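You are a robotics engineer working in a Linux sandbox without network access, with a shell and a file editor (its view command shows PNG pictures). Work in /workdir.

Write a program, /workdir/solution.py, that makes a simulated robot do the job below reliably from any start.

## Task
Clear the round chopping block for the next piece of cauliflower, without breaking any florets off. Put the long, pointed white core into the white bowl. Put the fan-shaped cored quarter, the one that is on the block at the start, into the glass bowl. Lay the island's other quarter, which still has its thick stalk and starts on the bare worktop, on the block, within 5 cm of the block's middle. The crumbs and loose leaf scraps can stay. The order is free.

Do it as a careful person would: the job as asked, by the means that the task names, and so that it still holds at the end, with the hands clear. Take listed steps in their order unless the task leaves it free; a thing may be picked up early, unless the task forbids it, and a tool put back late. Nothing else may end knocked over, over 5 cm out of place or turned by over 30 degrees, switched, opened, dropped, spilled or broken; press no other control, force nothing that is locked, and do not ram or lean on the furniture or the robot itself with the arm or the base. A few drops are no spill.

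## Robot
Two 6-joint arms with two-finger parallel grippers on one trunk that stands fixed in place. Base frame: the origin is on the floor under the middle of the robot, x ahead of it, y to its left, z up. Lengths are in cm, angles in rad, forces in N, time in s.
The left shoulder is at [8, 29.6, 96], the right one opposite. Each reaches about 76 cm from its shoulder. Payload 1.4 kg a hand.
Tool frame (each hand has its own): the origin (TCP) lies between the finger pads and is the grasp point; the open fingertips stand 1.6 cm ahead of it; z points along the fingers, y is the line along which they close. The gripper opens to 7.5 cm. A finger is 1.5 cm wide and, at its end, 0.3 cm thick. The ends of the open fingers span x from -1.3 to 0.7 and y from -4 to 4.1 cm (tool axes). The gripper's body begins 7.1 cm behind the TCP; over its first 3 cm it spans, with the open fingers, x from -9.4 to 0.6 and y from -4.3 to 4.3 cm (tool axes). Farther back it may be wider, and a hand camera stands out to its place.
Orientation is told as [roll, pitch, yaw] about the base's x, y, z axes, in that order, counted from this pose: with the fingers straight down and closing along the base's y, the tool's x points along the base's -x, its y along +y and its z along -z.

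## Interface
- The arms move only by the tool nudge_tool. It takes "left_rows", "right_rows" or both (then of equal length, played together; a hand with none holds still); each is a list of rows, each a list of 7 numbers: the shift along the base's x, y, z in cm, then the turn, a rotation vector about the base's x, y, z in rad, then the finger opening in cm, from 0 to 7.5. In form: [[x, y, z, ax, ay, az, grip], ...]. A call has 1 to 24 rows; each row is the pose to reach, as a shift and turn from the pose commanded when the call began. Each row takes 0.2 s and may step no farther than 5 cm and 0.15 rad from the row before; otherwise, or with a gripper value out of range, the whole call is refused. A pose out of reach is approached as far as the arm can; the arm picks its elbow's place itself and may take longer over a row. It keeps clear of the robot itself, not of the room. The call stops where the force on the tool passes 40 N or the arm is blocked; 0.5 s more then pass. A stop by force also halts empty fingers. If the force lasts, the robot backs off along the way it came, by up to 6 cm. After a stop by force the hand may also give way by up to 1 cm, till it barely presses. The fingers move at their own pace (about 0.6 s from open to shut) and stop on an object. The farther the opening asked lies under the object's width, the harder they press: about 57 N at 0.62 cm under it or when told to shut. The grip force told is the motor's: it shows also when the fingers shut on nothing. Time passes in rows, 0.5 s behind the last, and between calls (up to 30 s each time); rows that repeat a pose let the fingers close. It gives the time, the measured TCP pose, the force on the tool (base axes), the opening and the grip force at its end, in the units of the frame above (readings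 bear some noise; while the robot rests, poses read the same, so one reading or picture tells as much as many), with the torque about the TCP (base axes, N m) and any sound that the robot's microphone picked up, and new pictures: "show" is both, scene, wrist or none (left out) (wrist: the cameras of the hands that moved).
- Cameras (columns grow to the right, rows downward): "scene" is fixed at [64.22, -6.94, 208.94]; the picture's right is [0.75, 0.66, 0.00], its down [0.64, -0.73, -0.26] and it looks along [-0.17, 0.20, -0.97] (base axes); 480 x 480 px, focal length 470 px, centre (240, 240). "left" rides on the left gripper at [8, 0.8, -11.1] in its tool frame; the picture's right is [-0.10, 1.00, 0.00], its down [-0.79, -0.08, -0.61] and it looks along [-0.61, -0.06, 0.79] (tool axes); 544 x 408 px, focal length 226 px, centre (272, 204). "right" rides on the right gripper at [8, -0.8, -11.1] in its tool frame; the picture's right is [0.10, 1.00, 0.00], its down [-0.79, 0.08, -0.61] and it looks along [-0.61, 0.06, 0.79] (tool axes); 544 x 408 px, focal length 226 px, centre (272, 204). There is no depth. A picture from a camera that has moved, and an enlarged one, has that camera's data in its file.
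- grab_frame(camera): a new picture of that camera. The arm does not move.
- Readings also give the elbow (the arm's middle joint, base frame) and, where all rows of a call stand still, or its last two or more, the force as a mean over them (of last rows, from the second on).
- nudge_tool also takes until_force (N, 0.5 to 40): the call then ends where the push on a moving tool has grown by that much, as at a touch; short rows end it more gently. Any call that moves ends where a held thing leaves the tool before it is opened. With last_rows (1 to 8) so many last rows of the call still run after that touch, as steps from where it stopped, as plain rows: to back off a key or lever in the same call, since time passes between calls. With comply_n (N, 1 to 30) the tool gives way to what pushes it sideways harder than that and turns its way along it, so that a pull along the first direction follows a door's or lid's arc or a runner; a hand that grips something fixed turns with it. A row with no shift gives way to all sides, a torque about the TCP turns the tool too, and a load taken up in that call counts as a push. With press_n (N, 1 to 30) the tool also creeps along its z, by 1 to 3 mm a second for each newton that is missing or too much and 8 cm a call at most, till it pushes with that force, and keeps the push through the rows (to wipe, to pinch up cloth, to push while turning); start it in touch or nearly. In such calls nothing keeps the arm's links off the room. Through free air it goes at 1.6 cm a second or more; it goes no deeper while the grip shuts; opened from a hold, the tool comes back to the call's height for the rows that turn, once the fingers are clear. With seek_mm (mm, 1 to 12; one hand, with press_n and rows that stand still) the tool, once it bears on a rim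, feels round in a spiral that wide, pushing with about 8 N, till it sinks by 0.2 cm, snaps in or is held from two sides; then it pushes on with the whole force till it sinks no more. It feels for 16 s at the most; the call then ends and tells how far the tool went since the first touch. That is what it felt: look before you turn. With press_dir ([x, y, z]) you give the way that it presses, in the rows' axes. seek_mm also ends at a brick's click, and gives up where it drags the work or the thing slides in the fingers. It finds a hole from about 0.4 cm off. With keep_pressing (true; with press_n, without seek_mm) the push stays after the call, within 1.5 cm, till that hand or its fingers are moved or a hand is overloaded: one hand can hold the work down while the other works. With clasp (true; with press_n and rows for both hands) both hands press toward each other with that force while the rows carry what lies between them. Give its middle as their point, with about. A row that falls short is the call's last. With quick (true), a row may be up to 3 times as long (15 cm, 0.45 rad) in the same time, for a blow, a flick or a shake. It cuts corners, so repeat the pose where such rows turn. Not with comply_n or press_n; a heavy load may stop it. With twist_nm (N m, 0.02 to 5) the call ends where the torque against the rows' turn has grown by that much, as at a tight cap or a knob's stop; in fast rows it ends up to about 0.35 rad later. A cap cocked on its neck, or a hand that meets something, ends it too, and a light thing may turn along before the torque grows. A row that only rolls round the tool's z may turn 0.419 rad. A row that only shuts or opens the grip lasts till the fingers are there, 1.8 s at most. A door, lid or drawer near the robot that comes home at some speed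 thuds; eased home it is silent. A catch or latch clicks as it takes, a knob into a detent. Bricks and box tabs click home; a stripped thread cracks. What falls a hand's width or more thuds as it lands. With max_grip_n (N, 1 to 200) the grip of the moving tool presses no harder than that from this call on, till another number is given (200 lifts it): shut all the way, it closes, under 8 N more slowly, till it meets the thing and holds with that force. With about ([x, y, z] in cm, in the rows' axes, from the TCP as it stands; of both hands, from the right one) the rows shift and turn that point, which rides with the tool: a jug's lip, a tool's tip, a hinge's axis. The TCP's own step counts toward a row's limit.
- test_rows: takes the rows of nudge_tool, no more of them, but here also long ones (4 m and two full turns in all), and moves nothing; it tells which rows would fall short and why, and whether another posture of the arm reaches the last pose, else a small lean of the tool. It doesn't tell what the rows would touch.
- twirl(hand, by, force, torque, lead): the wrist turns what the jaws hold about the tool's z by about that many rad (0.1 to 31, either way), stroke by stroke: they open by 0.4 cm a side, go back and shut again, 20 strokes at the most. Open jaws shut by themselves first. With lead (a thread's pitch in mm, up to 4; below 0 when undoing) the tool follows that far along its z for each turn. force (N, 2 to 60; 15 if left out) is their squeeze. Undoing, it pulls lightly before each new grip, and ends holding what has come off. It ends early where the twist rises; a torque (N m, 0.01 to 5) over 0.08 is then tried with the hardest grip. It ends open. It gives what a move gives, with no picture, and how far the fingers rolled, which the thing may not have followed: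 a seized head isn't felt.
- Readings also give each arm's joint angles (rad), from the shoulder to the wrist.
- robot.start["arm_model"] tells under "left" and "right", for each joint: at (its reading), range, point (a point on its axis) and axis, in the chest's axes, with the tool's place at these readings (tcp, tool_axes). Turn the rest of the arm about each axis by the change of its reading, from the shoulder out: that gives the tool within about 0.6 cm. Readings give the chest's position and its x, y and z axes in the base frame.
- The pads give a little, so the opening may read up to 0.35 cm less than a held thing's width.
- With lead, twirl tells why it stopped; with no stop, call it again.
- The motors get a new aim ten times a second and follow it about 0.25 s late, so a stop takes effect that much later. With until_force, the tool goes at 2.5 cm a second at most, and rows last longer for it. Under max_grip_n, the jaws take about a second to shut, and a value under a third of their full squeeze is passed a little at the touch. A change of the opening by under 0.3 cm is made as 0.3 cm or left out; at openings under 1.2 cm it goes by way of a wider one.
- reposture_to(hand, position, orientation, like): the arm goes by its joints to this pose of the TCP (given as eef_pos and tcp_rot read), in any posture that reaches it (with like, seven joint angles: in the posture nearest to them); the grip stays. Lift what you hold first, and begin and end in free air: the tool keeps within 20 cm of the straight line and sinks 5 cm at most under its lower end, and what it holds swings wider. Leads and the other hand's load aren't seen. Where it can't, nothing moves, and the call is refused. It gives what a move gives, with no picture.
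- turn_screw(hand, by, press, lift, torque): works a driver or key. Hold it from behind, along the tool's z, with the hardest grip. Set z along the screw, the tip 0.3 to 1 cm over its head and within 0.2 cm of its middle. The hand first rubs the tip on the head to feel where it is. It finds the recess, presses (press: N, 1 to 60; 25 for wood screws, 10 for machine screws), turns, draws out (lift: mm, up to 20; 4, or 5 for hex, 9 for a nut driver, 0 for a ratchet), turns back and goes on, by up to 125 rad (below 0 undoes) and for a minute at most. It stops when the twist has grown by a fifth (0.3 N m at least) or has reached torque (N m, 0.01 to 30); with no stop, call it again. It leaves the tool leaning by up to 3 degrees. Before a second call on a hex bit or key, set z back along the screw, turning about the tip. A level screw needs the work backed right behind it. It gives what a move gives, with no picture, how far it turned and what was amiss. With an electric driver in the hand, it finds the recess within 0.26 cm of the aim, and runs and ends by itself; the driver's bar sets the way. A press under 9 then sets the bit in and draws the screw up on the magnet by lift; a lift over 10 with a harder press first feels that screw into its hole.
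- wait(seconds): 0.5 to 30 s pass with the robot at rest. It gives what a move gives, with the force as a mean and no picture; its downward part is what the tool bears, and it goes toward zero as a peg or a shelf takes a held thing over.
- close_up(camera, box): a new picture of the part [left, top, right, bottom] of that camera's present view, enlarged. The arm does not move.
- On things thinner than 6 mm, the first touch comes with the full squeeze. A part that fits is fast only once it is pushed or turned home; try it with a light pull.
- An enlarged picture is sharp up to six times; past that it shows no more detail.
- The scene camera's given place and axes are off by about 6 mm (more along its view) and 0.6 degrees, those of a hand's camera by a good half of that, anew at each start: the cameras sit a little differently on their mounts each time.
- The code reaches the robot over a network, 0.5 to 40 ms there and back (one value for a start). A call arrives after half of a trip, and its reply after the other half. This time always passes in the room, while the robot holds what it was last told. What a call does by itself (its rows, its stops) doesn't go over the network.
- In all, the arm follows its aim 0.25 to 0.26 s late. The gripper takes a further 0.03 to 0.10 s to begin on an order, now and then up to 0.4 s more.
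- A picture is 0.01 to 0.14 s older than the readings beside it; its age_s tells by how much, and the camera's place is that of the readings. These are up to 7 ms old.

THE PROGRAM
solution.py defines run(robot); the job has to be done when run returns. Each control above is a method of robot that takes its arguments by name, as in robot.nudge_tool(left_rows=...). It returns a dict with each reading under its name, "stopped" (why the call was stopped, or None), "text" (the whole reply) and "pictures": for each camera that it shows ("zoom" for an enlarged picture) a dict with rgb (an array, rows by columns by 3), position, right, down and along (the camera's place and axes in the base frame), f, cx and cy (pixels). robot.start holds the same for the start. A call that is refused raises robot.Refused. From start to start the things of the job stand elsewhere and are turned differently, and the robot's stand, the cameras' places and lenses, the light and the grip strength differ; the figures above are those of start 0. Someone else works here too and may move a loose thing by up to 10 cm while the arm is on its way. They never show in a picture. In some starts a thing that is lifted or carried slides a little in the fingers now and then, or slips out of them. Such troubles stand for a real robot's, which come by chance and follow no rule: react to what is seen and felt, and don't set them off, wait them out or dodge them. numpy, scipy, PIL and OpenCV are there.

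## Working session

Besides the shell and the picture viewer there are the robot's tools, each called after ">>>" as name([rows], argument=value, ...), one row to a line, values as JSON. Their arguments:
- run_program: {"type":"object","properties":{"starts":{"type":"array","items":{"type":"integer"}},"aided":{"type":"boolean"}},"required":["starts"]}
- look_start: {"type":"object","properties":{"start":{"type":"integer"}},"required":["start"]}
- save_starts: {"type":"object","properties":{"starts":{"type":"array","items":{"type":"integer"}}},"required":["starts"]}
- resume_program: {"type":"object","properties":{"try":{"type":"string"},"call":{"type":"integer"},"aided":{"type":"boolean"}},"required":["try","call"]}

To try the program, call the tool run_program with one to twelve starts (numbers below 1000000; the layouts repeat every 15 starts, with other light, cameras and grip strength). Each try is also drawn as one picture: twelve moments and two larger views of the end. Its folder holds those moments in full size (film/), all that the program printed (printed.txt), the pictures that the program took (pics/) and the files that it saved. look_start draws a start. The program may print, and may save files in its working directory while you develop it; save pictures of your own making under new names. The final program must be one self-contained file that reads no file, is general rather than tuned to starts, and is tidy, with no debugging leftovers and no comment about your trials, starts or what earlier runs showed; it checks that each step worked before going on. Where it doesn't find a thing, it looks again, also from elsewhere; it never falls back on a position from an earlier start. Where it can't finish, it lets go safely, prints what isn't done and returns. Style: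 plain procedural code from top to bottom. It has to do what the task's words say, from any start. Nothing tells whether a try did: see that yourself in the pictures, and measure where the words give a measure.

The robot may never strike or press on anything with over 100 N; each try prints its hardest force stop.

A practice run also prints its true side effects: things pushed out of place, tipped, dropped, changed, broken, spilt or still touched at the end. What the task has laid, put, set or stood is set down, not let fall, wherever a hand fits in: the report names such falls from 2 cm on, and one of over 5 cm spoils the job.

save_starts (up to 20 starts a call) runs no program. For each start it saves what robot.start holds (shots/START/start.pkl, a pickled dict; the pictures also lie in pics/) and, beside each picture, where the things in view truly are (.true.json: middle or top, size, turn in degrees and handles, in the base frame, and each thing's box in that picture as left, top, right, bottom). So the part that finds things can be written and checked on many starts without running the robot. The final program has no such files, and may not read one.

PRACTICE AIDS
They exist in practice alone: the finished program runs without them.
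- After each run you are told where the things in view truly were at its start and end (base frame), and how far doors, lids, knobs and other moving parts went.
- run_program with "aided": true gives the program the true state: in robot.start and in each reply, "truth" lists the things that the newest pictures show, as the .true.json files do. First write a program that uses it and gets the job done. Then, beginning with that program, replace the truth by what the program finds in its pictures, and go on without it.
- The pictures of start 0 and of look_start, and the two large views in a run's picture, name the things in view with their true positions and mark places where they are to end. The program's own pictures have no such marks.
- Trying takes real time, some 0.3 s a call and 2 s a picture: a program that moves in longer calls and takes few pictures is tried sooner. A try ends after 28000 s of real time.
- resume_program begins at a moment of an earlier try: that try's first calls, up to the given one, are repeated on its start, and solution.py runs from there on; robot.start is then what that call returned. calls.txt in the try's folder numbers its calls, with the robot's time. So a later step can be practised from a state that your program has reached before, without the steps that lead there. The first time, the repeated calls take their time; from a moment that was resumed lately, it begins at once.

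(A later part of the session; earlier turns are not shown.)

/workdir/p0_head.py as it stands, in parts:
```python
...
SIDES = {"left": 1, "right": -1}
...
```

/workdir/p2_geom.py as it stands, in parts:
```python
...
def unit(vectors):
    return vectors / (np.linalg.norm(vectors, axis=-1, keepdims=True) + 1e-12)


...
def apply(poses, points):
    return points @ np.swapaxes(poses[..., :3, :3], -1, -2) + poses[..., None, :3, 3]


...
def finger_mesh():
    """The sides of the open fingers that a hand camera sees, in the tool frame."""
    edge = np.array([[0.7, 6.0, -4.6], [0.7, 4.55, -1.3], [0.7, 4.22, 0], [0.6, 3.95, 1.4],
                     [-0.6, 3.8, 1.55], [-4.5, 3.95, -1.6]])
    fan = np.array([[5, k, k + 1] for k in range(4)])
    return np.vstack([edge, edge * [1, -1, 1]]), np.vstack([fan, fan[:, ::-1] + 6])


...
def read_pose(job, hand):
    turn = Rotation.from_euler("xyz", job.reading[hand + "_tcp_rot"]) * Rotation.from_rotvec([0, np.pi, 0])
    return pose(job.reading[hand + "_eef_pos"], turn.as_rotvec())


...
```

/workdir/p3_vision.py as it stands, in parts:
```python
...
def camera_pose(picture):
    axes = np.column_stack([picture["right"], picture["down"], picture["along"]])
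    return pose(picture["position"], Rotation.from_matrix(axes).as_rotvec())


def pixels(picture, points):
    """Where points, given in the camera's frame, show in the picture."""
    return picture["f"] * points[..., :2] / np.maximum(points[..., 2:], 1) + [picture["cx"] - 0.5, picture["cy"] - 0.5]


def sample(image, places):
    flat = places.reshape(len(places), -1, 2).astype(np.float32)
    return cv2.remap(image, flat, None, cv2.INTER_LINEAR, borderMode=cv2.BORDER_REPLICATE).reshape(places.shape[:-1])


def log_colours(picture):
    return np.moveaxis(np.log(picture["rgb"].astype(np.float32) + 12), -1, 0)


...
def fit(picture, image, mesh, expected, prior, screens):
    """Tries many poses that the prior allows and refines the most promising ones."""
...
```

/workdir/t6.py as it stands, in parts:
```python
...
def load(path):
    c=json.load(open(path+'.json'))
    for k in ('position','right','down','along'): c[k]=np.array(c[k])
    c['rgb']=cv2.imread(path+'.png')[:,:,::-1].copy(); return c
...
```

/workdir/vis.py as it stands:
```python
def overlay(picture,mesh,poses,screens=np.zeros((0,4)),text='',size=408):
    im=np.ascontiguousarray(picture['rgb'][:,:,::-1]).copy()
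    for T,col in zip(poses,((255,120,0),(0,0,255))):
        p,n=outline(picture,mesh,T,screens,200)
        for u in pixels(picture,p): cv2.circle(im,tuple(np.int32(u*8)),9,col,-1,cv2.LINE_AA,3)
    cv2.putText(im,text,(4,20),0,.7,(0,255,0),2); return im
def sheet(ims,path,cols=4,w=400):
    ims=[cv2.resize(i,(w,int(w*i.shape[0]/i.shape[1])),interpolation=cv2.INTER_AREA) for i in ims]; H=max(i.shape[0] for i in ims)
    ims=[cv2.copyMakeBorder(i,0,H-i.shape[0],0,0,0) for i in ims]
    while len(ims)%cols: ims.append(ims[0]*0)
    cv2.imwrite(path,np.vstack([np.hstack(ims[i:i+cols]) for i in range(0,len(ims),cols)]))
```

```bash
cd /workdir && cat runs/012_start13/log.txt | cut -c1-220; ls runs/012_start13
```

```text
 vessels c3 {'block': [58.6, 40.3], 'glass': [41.8, -9.2], 'white': [68.5, 8.5]}
 match#0 cored quarter 1 1.00 [ 55.4  26.4 102.8] tilt 1 T[55.4, 26.8, 105.4] y90.0 t0
 match#1 core 1 0.98 [ 55.1  43.4 100.7] tilt 1 T[56.2, 44.8, 102.0] y90.0 t0
 match#2 stalk quarter 1 0.35 [72.3 66.4 94.8] tilt 0 T[40.0, 18.9, 98.4] y-90.0 t0
 match#3 stalk quarter 1 0.97 [39.1 19.4 94.8] tilt 1 T[40.0, 18.9, 98.4] y-90.0 t0
plan cored quarter left 3.2/2.4 g[-13 -37  14] z[ 0.67  0.57 -0.47] y[0.21 0.47 0.86] rel z 97.5 tilt 38
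 fingers 0.68 [ 0.24 -0.41  0.15  0.    0.    0.  ]
 look#5 c9 0.95 step [0.7 0.4 1.1] 2d miss [  1.04  -0.34 -11.58] [ 2. -0. -0.] dq [-0.2 -0.2  0.3  1.5 -0.7 -0.3] w7.49 T[55.4, 26.8, 105.4] y90.0 t0
plan cored quarter left 3.2/2.4 g[-13 -37  14] z[ 0.67  0.57 -0.47] y[0.2  0.47 0.86] rel z 97.6 tilt 37
 look#6 c12 0.92 step [-0.1 -0.   0.2] 0d miss [-0.01  0.13 -6.16] [-0.  0.  0.] dq [-0.3 -0.4  0.4  1.7 -0.5 -0.3] w7.49 T[55.4, 26.8, 105.4] y90.0 t0
 look#7 c14 0.97 step [-0.1 -0.   0.1] 0d miss [ 0.05  0.06 -3.66] [-0.  0.  0.] dq [-0.3 -0.5  0.4  1.9 -0.3 -0.3] w7.49 T[55.4, 26.8, 105.4] y90.0 t0
 look#8 c18 0.96 step [0.  0.1 0.1] 0d miss [ 0.1  -0.34 -1.51] [0. 0. 1.] dq [-0.2 -0.5  0.5  2.  -0.2 -0.3] w7.49 T[55.4, 26.8, 105.4] y90.0 t0
 look#9 c22 0.96 step [ 0.1  0.1 -0. ] 0d miss [-0.05 -0.19 -1.52] [0. 0. 0.] dq [-0.2 -0.5  0.5  2.1 -0.3 -0.4] w7.49 T[55.4, 26.8, 105.4] y90.0 t0
 look#10 c26 0.97 step [-0.  0.  0.] 1d miss [ 0.1  -0.01  0.04] [-0.  0.  1.] dq [-0.2 -0.5  0.5  2.1 -0.3 -0.3] w7.49 T[55.4, 26.8, 105.4] y90.0 t0
 grip 0 c27 w6.92 F29.8
pick c30 True
 look#11 c31 0.95 step [-0.  0.  0.] 1d miss [0.11 0.02 0.08] [-0.  1.  1.] dq [-0.2 -0.5  0.5  2.1 -0.3 -0.3] w6.92 T[55.8, 26.7, 108.1] y90.0 t0
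 look#12 c36 0.95 step [ 0.1 -0.1  0.2] 2d miss [ 0.09  0.01 -0.13] [0. 2. 0.] dq [-0.2 -0.5  0.5  2.1 -0.3 -0.3] w6.92 T[45.3, -8.7, 109.4] y7.0 t31
 vessels c37 {'glass': [42.1, -9.2], 'white': [68.5, 8.5]}
 grip 7.5 c47 w7.49 F0.0
placed c48 [42.1 -9.7 97.4]
 vessels c52 {'glass': [42.1, -8.9], 'white': [68.5, 8.5]}
 match#13 core 1 0.98 [ 55.1  43.4 100.7] tilt 1 T[56.2, 44.8, 102.0] y90.0 t0
 match#14 stalk quarter 1 0.97 [39.1 19.4 94.8] tilt 1 T[40.0, 18.9, 98.4] y-90.0 t0
plan core left 8.1/5.7 g[-6 -2 14] z[ 0.45 -0.02 -0.89] y[-0.86 -0.27 -0.43] rel z 98.8 tilt 67
 look#15 c56 0.98 step [ 0.6 -1.  -0.9] 2d miss [ -1.17  -0.32 -11.12] [ 5. -1. -0.] dq [ 0.3 -0.1  0.3  0.6  0.7 -0.6] w7.49 T[56.2, 44.8, 102.0] y90.0 t0
plan core left 8.6/6.5 g[ -7 -10   8] z[ 0.43  0.55 -0.72] y[-0.88  0.43 -0.2 ] rel z 99.8 tilt 19
 look#16 c59 0.96 step [0.2 0.2 0.1] 1d miss [  0.17  -0.22 -10.97] [0. 0. 0.] dq [ 0.4  0.1  0.3  0.3  0.2 -0.7] w7.49 T[56.2, 44.8, 102.0] y90.0 t0
plan core left 7.3/5.9 g[-4 -3 12] z[ 0.29  0.43 -0.85] y[ 0.95 -0.    0.32] rel z 99.6 tilt 82
 look#17 c62 1.00 step [ 0.1 -0.2 -0.2] 1d miss [ -0.52  -0.14 -10.83] [-4. -0. -1.] dq [ 0.3  0.2  0.3  0.5 -0.2 -0.9] w7.49 T[56.2, 44.8, 102.0] y90.0 t0
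plan core left 7.3/5.9 g[-4 -3 12] z[ 0.29  0.43 -0.85] y[ 0.95 -0.    0.32] rel z 99.6 tilt 82
 look#18 c66 1.00 step [-0.  -0.3 -0.1] 0d miss [-0.31  0.03 -5.97] [ 0. -0.  1.] dq [-0.1  0.1  0.4  0.7 -0.1 -0.9] w5.2 T[56.2, 44.8, 102.0] y90.0 t0
 look#19 c70 0.98 step [ 0. -0.  0.] 0d miss [-0.05 -0.15 -3.31] [0. 0. 0.] dq [-0.1  0.   0.5  0.7 -0.1 -0.9] w5.2 T[56.2, 44.8, 102.0] y90.0 t0
 look#20 c73 0.98 step [ 0.  -0.1  0.2] 0d miss [ 0.04 -0.13 -1.8 ] [-0. -0.  0.] dq [-0.1 -0.1  0.5  0.7 -0.1 -0.9] w5.2 T[56.2, 44.8, 102.0] y90.0 t0
 look#21 c76 0.96 step [ 0.  -0.   0.1] 0d miss [ 0.11  0.07 -0.12] [-0.  0. -0.] dq [-0.1 -0.2  0.5  0.7 -0.1 -0.8] w5.2 T[56.2, 44.8, 102.0] y90.0 t0
 grip 0 c77 w3.38 F24.5
pick c79 True
 look#22 c80 0.97 step [ 0.6 -0.   0.4] 4d miss [ 0.34 -0.38 -0.45] [2. 2. 1.] dq [-0.1 -0.2  0.5  0.7 -0.1 -0.8] w3.38 T[56.8, 44.7, 104.8] y88.0 t1
 look#23 c86 0.72 step [-0.2  0.  -0.1] 3d miss [ 0.26 -0.22 -0.38] [ 3.  4. -2.] dq [-0.1 -0.2  0.5  0.7 -0.1 -0.8] w3.25 T[69.6, 10.7, 107.8] y54.0 t90
 vessels c87 {'glass': [42.1, -8.9], 'white': [68.5, 8.8]}
 grip 5.2 c98 w5.23 F0.5
placed c99 [70.7  9.3 99.4]
 vessels c103 {'glass': [42.1, -8.9], 'white': [65.8, 9.1]}
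 match#24 stalk quarter 1 0.97 [39.1 19.4 94.8] tilt 1 T[40.0, 18.9, 98.4] y-90.0 t0
plan stalk quarter left 0.4/0.2 g[  0 -25  18] z[ 0.78  0.3  -0.55] y[0.28 0.62 0.73] rel z 102.6 tilt 1
 look#25 c106 0.99 step [ 0.1 -0.   0. ] 1d miss [  0.01   0.   -11.19] [ 1.  0. -1.] dq [ 0.  -0.3  0.4  0.7 -0.4 -1.4] w7.49 T[40.0, 18.9, 98.4] y-90.0 t0
plan stalk quarter left 0.4/0.2 g[  0 -25  18] z[ 0.78  0.3  -0.55] y[0.28 0.62 0.74] rel z 102.6 tilt 1
 look#26 c110 0.98 step [-0.1 -0.1  0. ] 0d miss [ 0.04 -0.02 -5.95] [-0.  0.  0.] dq [ 0.  -0.5  0.4  0.7 -0.3 -1.4] w7.49 T[40.0, 18.9, 98.4] y-90.0 t0
 look#27 c114 0.95 step [-0. -0.  0.] 0d miss [ 0.17 -0.27 -3.37] [-0.  0.  0.] dq [ 0.  -0.5  0.4  0.7 -0.2 -1.4] w7.49 T[40.0, 18.9, 98.4] y-90.0 t0
 look#28 c117 0.93 step [ 0. -0.  0.] 0d miss [ 0.06 -0.06 -3.45] [0. 0. 0.] dq [-0.  -0.6  0.4  0.7 -0.4 -1.3] w7.49 T[40.0, 18.9, 98.4] y-90.0 t0
 look#29 c121 0.78 step [-0.   0.1  0.1] 3d miss [ 0.39 -0.1  -1.65] [-0. -1.  3.] dq [-0.1 -0.6  0.6  0.7 -0.4 -0.9] w7.49 T[40.3, 19.0, 98.4] y-82.0 t0
 look#30 c124 0.90 step [-0.  -0.   0.1] 2d miss [-0.04  0.06 -0.2 ] [-0. -2.  0.] dq [-0.1 -0.8  0.6  0.7 -0.5 -0.8] w7.49 T[40.3, 19.0, 98.4] y-82.0 t0
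 grip 0 c125 w6.89 F29.5
pick c127 True
 look#31 c128 0.90 step [ 0.1 -0.   0.1] 4d miss [ 0.07  0.05 -0.39] [ 3. -4.  1.] dq [-0.1 -0.8  0.6  0.7 -0.5 -0.8] w6.89 T[40.4, 18.7, 101.1] y-82.0 t1
 look#32 c132 0.92 step [ 0. -0. -0.] 1d miss [ 0.07  0.04 -0.41] [ 4. -4.  1.] dq [-0.1 -0.8  0.6  0.7 -0.5 -0.8] w6.89 T[59.3, 40.5, 109.1] y-81.0 t2
 vessels c133 {'glass': [42.1, -8.9], 'white': [65.8, 9.1]}
 grip 7.5 c142 w7.49 F0.2
placed c143 [ 59.7  40.6 102.6]
calls 146
calls.txt
film
film.png
fits0.png
fits1.png
log.txt
pics
printed.txt
solution.py
views.pkl
```

View /workdir/runs/012_start13/film.png

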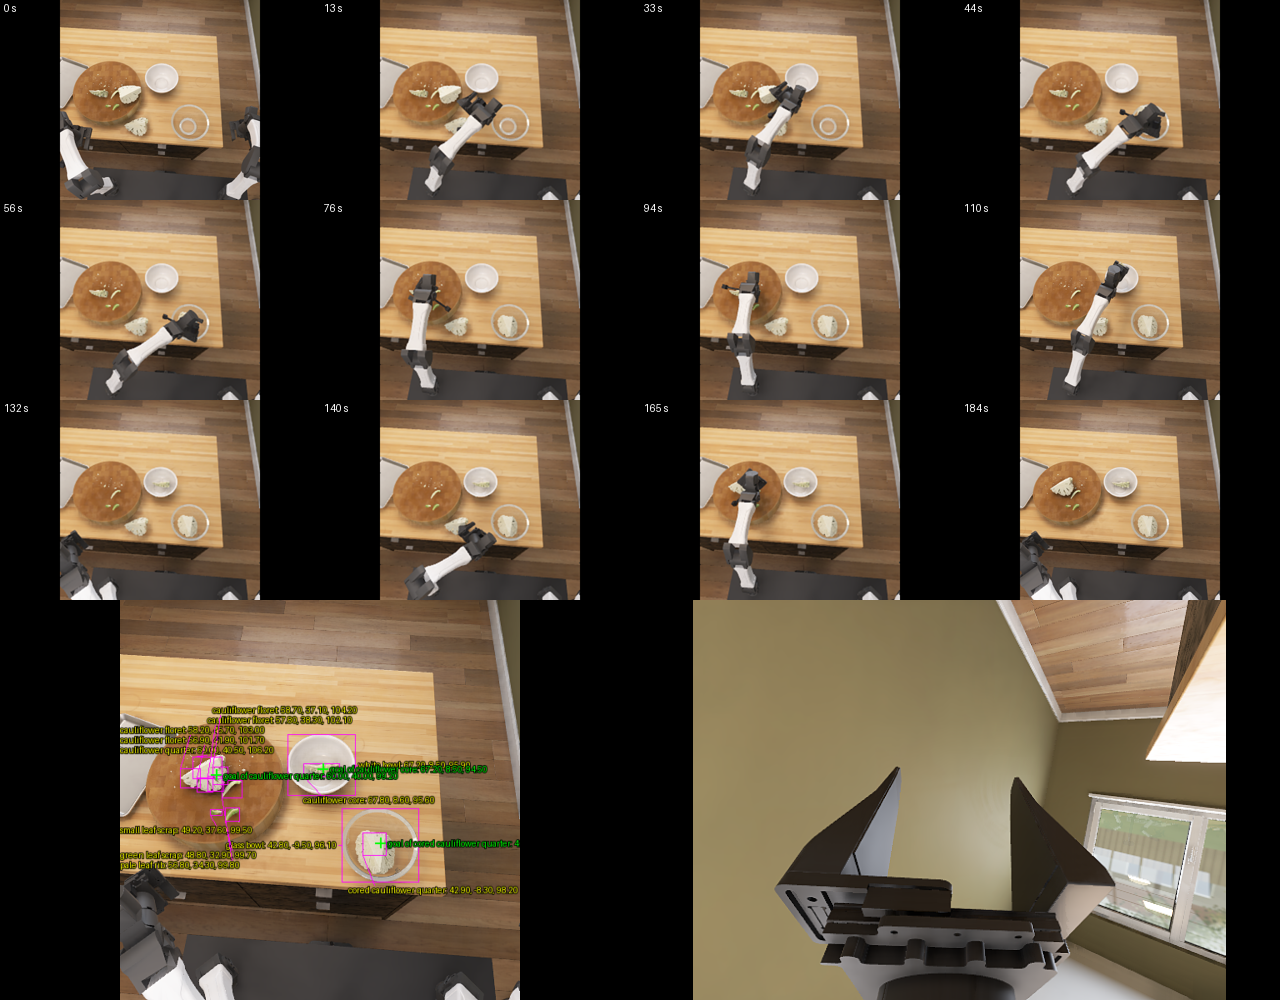

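```bash
cd /workdir && ls runs/012_start13/film runs/012_start13/pics | tr '\n' ' '; sed -n 84,104p runs/012_start13/calls.txt | tr '\n' ';'
```

```text
runs/012_start13/film: 00_0s.png 01_13s.png 02_33s.png 03_44s.png 04_56s.png 05_76s.png 06_94s.png 07_110s.png 08_132s.png 09_140s.png 10_165s.png 11_184s.png  runs/012_start13/pics: 000_left.json 000_left.png 000_right.json 000_right.png 000_scene.json 000_scene.png 004_scene.json 004_scene.png 005_zoom.json 005_zoom.png 006_zoom.json 006_zoom.png 007_zoom.json 007_zoom.png 008_zoom.json 008_zoom.png 011_left.json 011_left.png 014_left.json 014_left.png 017_left.json 017_left.png 021_left.json 021_left.png 026_left.json 026_left.png 030_left.json 030_left.png 036_left.json 036_left.png 043_left.json 043_left.png 044_scene.json 044_scene.png 062_scene.json 062_scene.png 063_zoom.json 063_zoom.png 064_zoom.json 064_zoom.png 066_left.json 066_left.png 070_left.json 070_left.png 074_left.json 074_left.png 079_left.json 079_left.png 083_left.json 083_left.png 087_left.json 087_left.png 090_left.json 090_left.png 095_left.json 095_left.png 102_left.json 102_left.png 103_scene.json 103_scene.png 122_scene.json 122_scene.png 123_zoom.json 123_zoom.png 125_left.json 125_left.png 130_left.json 130_left.png 134_left.json 134_left.png 137_left.json 137_left.png 142_left.json 142_left.png 145_left.json 145_left.png 150_left.json 150_left.png 155_left.json 155_left.png 156_scene.json 156_scene.png 84 108.6 s nudge_tool;85 109.5 s nudge_tool;86 109.5 s grab_frame;87 109.5 s grab_frame;88 111.5 s nudge_tool;89 112.7 s nudge_tool;90 113.5 s nudge_tool;91 114.7 s nudge_tool;92 115.8 s nudge_tool;93 116.9 s nudge_tool;94 118.0 s nudge_tool;95 119.1 s nudge_tool;96 120.2 s nudge_tool;97 121.4 s nudge_tool;98 122.7 s nudge_tool;99 126.2 s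 nudge_tool;100 127.1 s nudge_tool;101 132.2 s nudge_tool;102 133.1 s nudge_tool;103 133.1 s grab_frame;104 133.2 s close_up;
```

View /workdir/runs/012_start13/fits0.png

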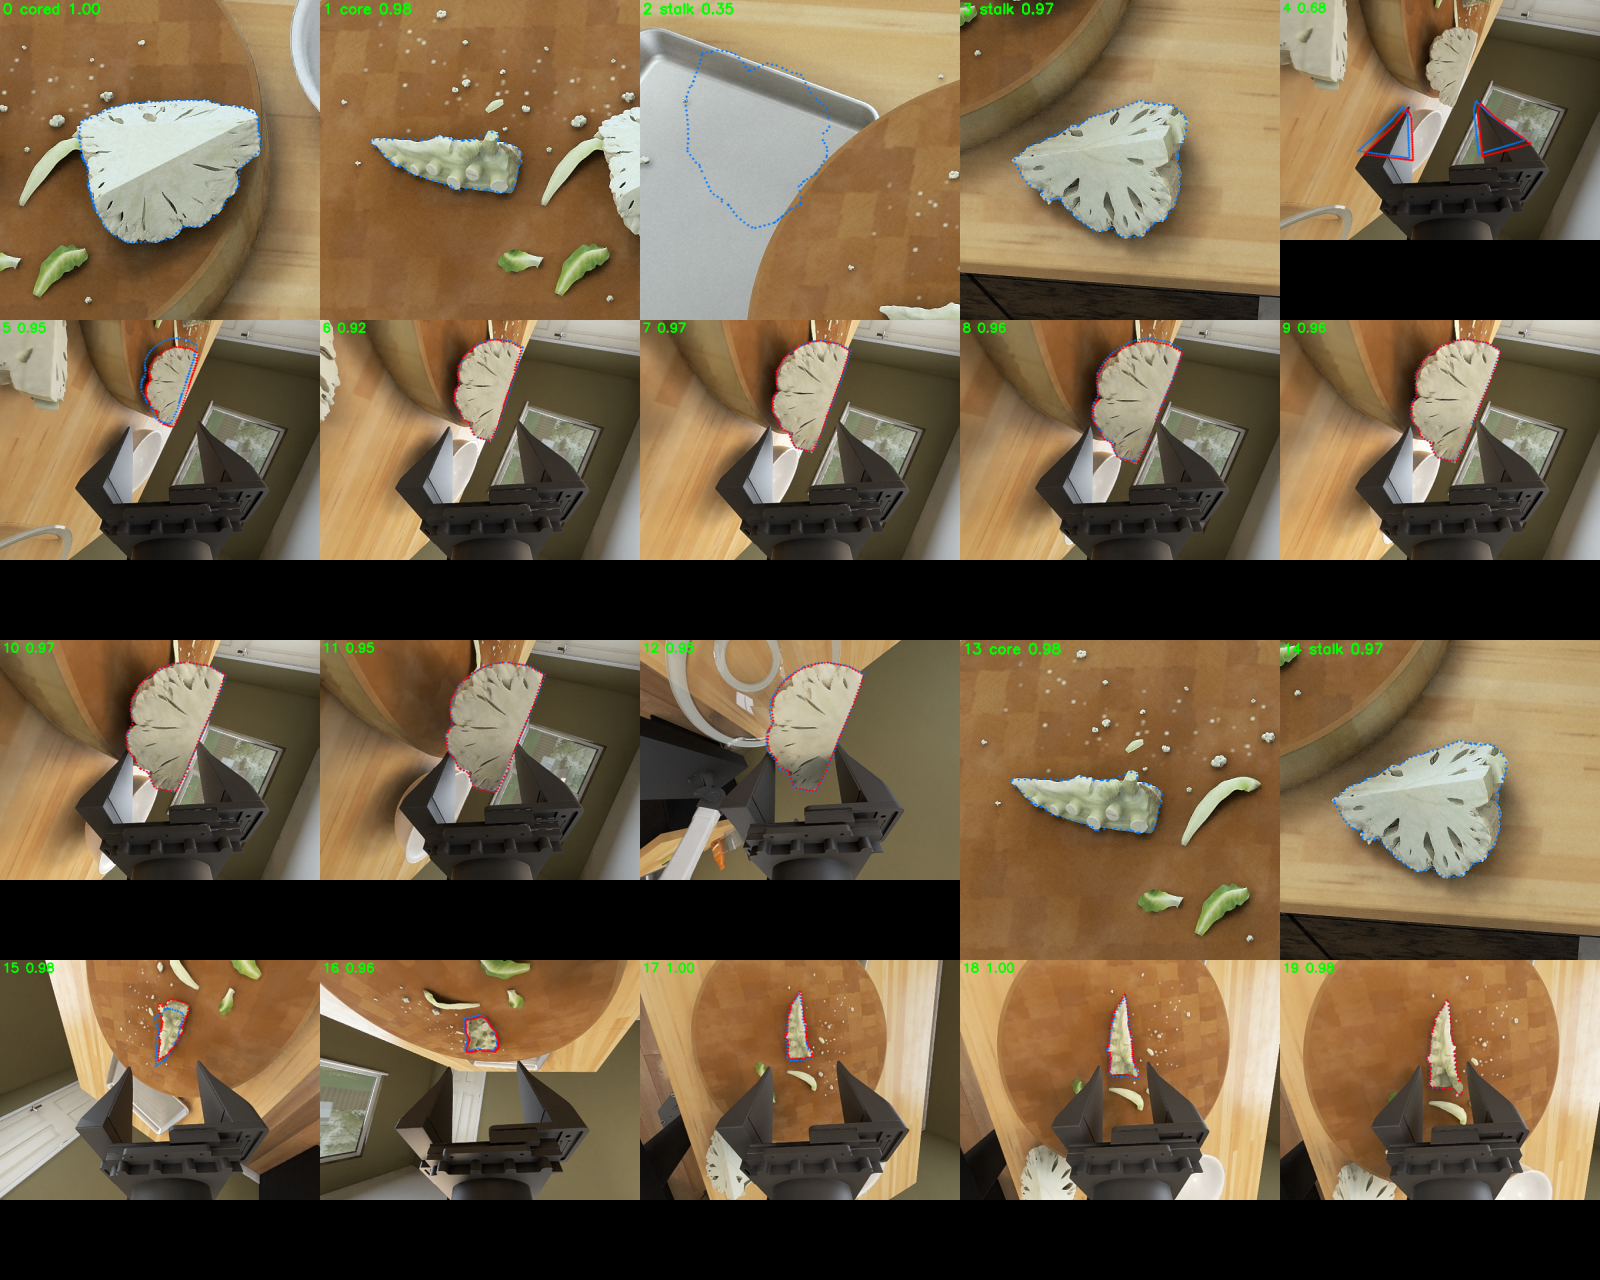

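View /workdir/runs/012_start13/fits1.png

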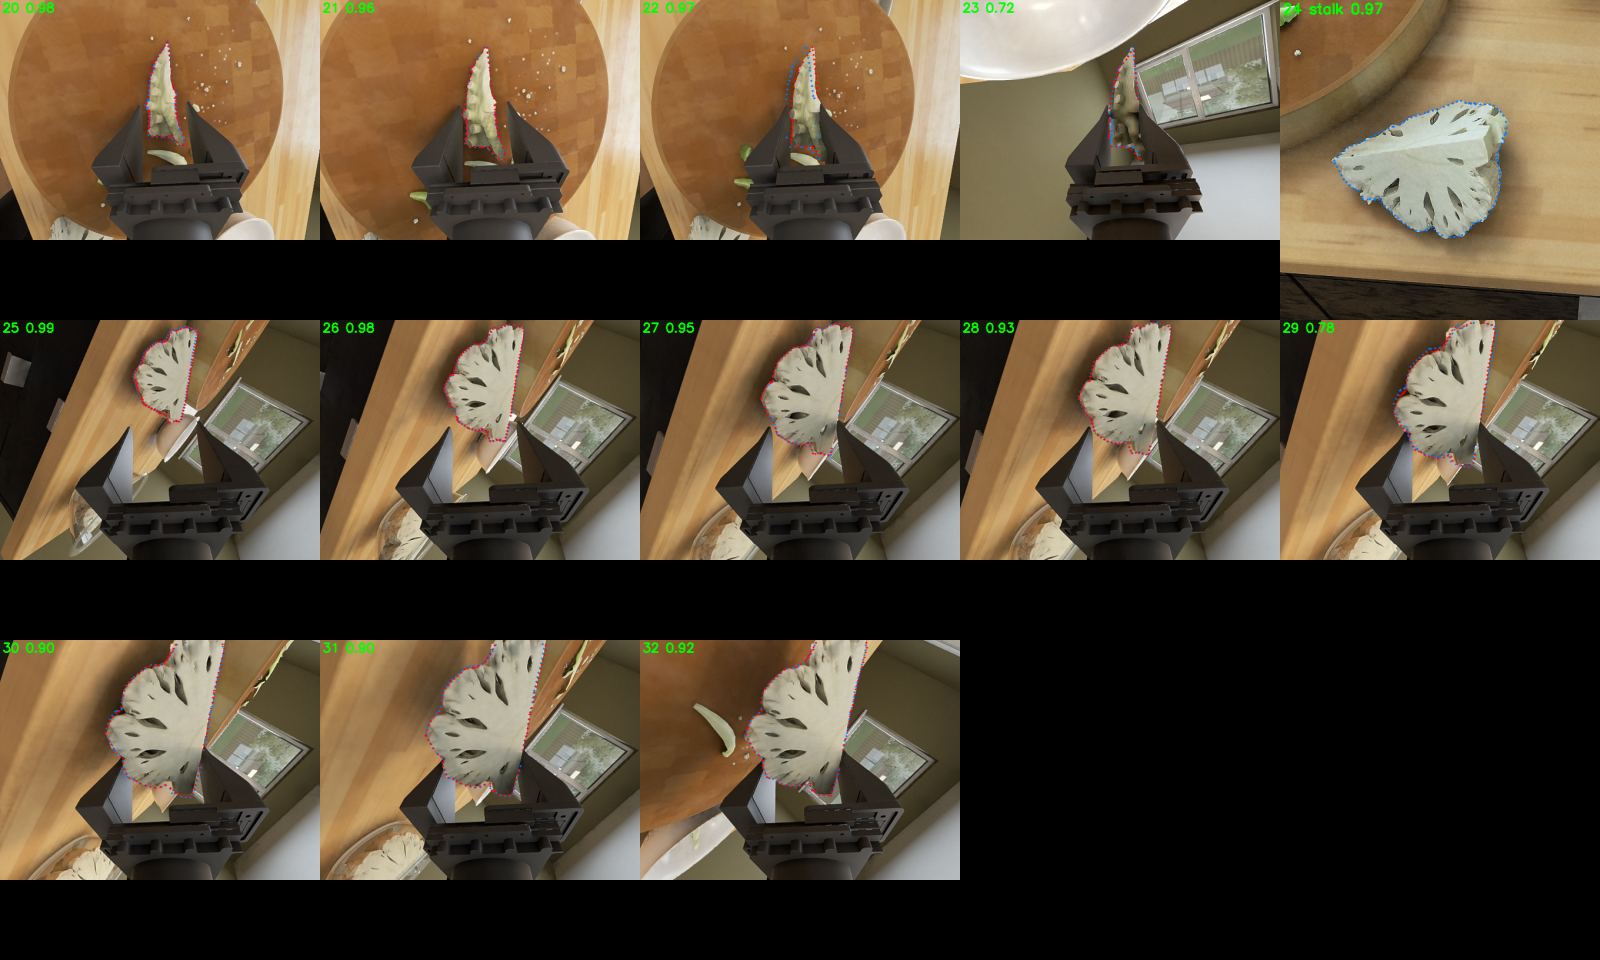

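```bash
cd /workdir && cat vis.py && cat > t9.py <<'E'
import pickle,sys
exec(open('p0_head.py').read()+open('p1_shapes.py').read()+open('p2_geom.py').read()+open('p3_vision.py').read())
V=pickle.load(open('runs/012_start13/views.pkl','rb'))
ims=[]
for v in (V[0],V[-8]):
    p=v['picture']; im=cv2.resize(p['rgb'][160:330,110:470],None,fx=4,fy=4,interpolation=cv2.INTER_CUBIC)
    im=(255*(im/255.)**0.6).astype(np.uint8)
    for T,c in ((V[0]['expected'],(0,120,255)),(V[0]['placed'],(255,0,0))):
        px=(pixels(p,apply(T,finger_mesh()[0]))+0.5-[110,160])*4
        for q in px: cv2.circle(im,tuple(int(x) for x in q),3,c,-1)
    ims.append(im)
cv2.imwrite('tmp/a.png',np.vstack(ims)[...,::-1])
E
python t9.py
```

```text
def overlay(picture,mesh,poses,screens=np.zeros((0,4)),text='',size=408):
    im=np.ascontiguousarray(picture['rgb'][:,:,::-1]).copy()
    for T,col in zip(poses,((255,120,0),(0,0,255))):
        p,n=outline(picture,mesh,T,screens,200)
        for u in pixels(picture,p): cv2.circle(im,tuple(np.int32(u*8)),9,col,-1,cv2.LINE_AA,3)
    cv2.putText(im,text,(4,20),0,.7,(0,255,0),2); return im
def sheet(ims,path,cols=4,w=400):
    ims=[cv2.resize(i,(w,int(w*i.shape[0]/i.shape[1])),interpolation=cv2.INTER_AREA) for i in ims]; H=max(i.shape[0] for i in ims)
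    ims=[cv2.copyMakeBorder(i,0,H-i.shape[0],0,0,0) for i in ims]
    while len(ims)%cols: ims.append(ims[0]*0)
    cv2.imwrite(path,np.vstack([np.hstack(ims[i:i+cols]) for i in range(0,len(ims),cols)]))
```

View /workdir/tmp/a.png

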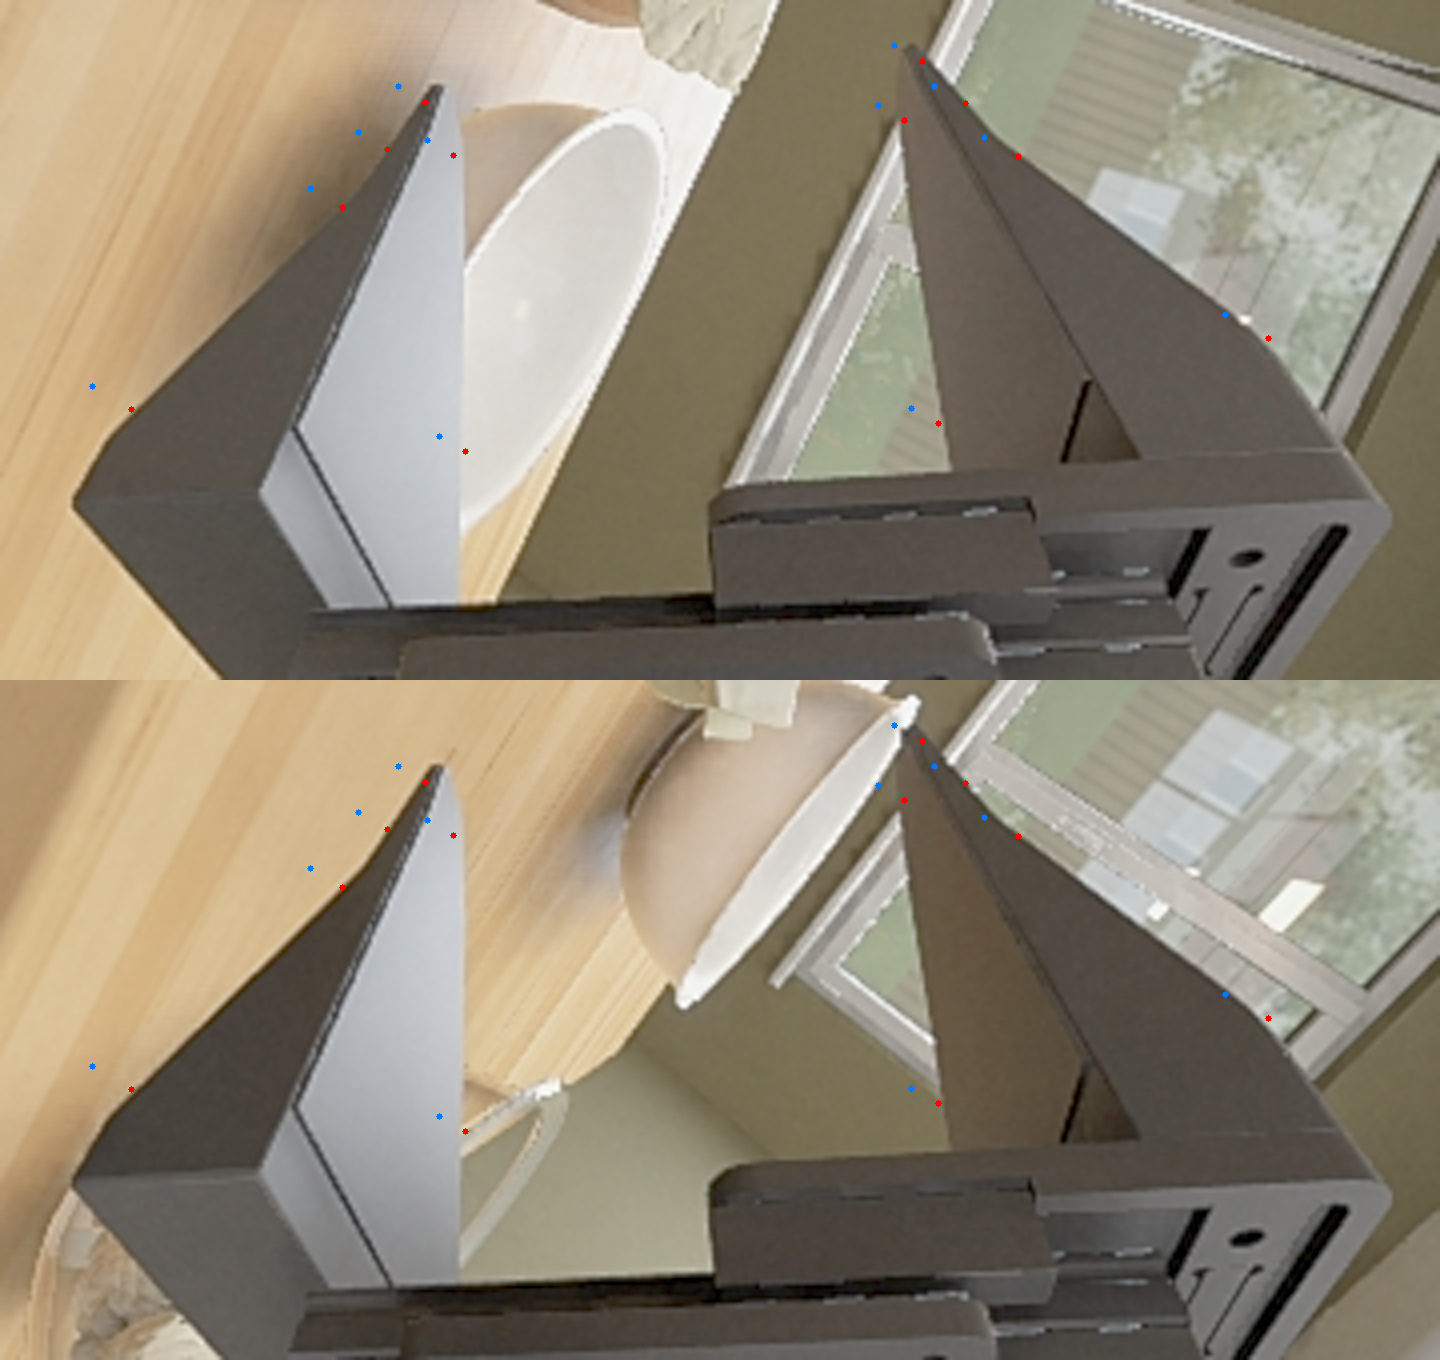

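```bash
cd /workdir && cat > t9.py <<'E'
import pickle,sys
from scipy.optimize import least_squares
exec(open('p0_head.py').read()+open('p1_shapes.py').read()+open('p2_geom.py').read()+open('p3_vision.py').read()+open('vis.py').read())
np.set_printoptions(suppress=True,precision=2,linewidth=200)
V=pickle.load(open('runs/012_start13/views.pkl','rb')); p=V[0]['picture']
L=np.array([(73,502),(110,440),(357,192),(436,86),(463,135)])/4+[110,160]-.5
R=np.array([(1391,515),(1270,345),(1000,138),(910,45),(897,90)])/4+[110,160]-.5
T=V[0]['placed']
for l,r in zip(L,R):
    f=lambda x:np.r_[pixels(p,apply(T,(x*[1,-1,1])[None]))[0]-l,pixels(p,apply(T,x[None]))[0]-r]
    s=least_squares(f,np.array([0,4,0.])); print(s.x,s.fun)
edge=np.array([[0.7, 6.0, -4.6], [0.7, 4.45, -0.9], [0.7, 4.0, 1.55], [0.4, 3.78, 1.6],[-0.5, 3.75, 1.45], [-4.5, 3.75, -2.2]])
def mesh(edge):
    fan = np.array([[5, k, k + 1] for k in range(4)])
    return np.vstack([edge, edge * [1, -1, 1]]), np.vstack([fan, fan[:, ::-1] + 6])
pics=[]
for s in range(20):
    st=pickle.load(open(f'shots/{s}/start.pkl','rb')); job=SimpleNamespace(reading=st)
    for h in SIDES: pics.append((st['pictures'][h],np.linalg.inv(camera_pose(st['pictures'][h]))@read_pose(job,h)))
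pics.append((p,V[0]['expected']))
for it in range(4):
    res=[]
    for q,E in pics:
        im=-0.5*log_colours(q)[0]
        prior=np.diag(np.square([.25]*3+[.001]*3))
        P,cov,share=fit(q,im,mesh(edge),E,prior,np.zeros((0,4))); res.append((P,share,(np.linalg.inv(P)@E)[:3,3]))
    sh=np.array([r[1] for r in res]); d=np.array([r[2] for r in res])
    print(it,sh.round(2),d.mean(0),d.std(0))
    # residuals along each outline segment
    obs=[]
    for (q,E),(P,share,_) in zip(pics,res):
        if share<0.45: continue
        im=-0.5*log_colours(q)[0]
        for side in (1,-1):
            c=apply(P,edge*[1,side,1]); u=pixels(q,c); ctr=u.mean(0)
            for k in range(5):
                t=np.linspace(0.1,0.9,8 if k in(0,1,4) else 3)[:,None]
                pts=pixels(q,c[k]*(1-t)+c[k+1]*t); n=unit((u[k+1]-u[k])[::-1]*[-1,1])*side*-1
                if k==0 and side==1 and it==0 and not obs: print('n',n)
                off=np.linspace(-4,4,33); pl=pts[:,None]+off[:,None]*n
                g=np.abs(sample(im,pl-0.8*n)-sample(im,pl+0.8*n)); b=g.argmax(1)
                for i in range(len(t)):
                    if g[i,b[i]]>0.08: obs.append((q,P,side,k,t[i,0],n,pl[i,b[i]]))
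    F=np.array([[o[0]['f'],o[0]['cx']-.5,o[0]['cy']-.5] for o in obs]); Ps=np.array([o[1] for o in obs]); S=np.array([[1,o[2],1] for o in obs]); K=np.array([o[3] for o in obs]); t=np.array([[o[4]] for o in obs]); N=np.array([o[5] for o in obs]); U=np.array([o[6] for o in obs])
    e0=edge.copy()
    def f(x):
        e=x.reshape(6,3); c=apply(Ps,((e[K]*(1-t)+e[K+1]*t)*S)[:,None])[:,0]
        u=F[:,:1]*c[:,:2]/c[:,2:]+F[:,1:]
        w=np.array([[30,3,3]]*3+[[3,30,10]]*3)
        return np.r_[((u-U)*N).sum(1),((e-e0)*w*2).ravel()]
    s=least_squares(f,edge.ravel(),loss='cauchy',f_scale=0.6); edge=s.x.reshape(6,3); print(edge.round(2).tolist(),np.median(np.abs(s.fun)))
sheet([overlay(q,mesh(edge),[E,r[0]],text=f'{r[1]:.2f}')[150:340,100:460] for (q,E),r in list(zip(pics,res))[::2]],'tmp/a.png',4,360)
E
python t9.py
```

```text
[-5.06 10.6  -2.62] [ 0.56 10.73 -0.52 -9.81]
[ 2.38  4.67 -6.18] [-0.19 -3.16  0.18  2.92]
[ 0.81  4.38 -1.07] [-0.05 -0.62  0.05  0.59]
[0.6  3.88 1.9 ] [-0.02 -0.19  0.02  0.19]
[-1.51  4.2   3.67] [-0.1  -1.3   0.1   1.26]
0 [0.73 0.65 0.73 0.61 0.74 0.68 0.71 0.68 0.75 0.64 0.68 0.72 0.56 0.73 0.71 0.64 0.69 0.68 0.74 0.69 0.76 0.72 0.73 0.68 0.75 0.64 0.73 0.69 0.69 0.72 0.62 0.68 0.76 0.59 0.74 0.72 0.74 0.67 0.73
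 0.66 0.69] [ 0.05 -0.04  0.19] [0.21 0.21 0.15]
n [-0.61  0.79]
[[0.82, 5.87, -4.62], [0.9, 4.36, -1.27], [0.7, 3.97, 1.79], [0.19, 3.89, 2.23], [-0.76, 3.75, 1.53], [-4.47, 4.0, -2.2]] 0.47517973466850705
1 [0.75 0.69 0.75 0.71 0.75 0.72 0.75 0.7  0.74 0.65 0.75 0.75 0.65 0.73 0.75 0.65 0.75 0.72 0.75 0.67 0.78 0.72 0.75 0.75 0.75 0.66 0.76 0.7  0.75 0.75 0.72 0.72 0.77 0.67 0.78 0.74 0.75 0.67 0.74
 0.73 0.68] [ 0.08 -0.04  0.13] [0.23 0.21 0.18]
[[0.95, 5.72, -4.65], [0.91, 4.37, -1.3], [0.85, 3.92, 1.55], [0.21, 3.9, 2.22], [-0.76, 3.75, 1.44], [-4.4, 4.0, -2.21]] 0.43204920344684705
2 [0.74 0.69 0.74 0.7  0.76 0.71 0.74 0.67 0.73 0.66 0.74 0.75 0.68 0.74 0.74 0.65 0.72 0.72 0.74 0.7  0.78 0.72 0.75 0.75 0.75 0.68 0.74 0.71 0.75 0.74 0.73 0.72 0.78 0.63 0.75 0.75 0.75 0.68 0.74
 0.72 0.67] [ 0.09 -0.04  0.09] [0.24 0.21 0.17]
[[0.96, 5.71, -4.65], [0.95, 4.35, -1.38], [0.85, 3.93, 1.5], [0.23, 3.9, 2.2], [-0.76, 3.75, 1.34], [-4.34, 4.0, -2.21]] 0.40744302773618957
3 [0.74 0.7  0.73 0.68 0.77 0.69 0.73 0.68 0.73 0.66 0.72 0.75 0.71 0.73 0.73 0.65 0.73 0.7  0.75 0.69 0.77 0.72 0.75 0.75 0.75 0.67 0.74 0.7  0.75 0.74 0.72 0.72 0.78 0.63 0.76 0.75 0.75 0.68 0.74
 0.72 0.66] [ 0.09 -0.04  0.08] [0.23 0.21 0.17]
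[[0.96, 5.7, -4.65], [0.96, 4.35, -1.4], [0.85, 3.93, 1.46], [0.24, 3.9, 2.18], [-0.76, 3.74, 1.25], [-4.29, 3.99, -2.22]] 0.43775882928686327
```

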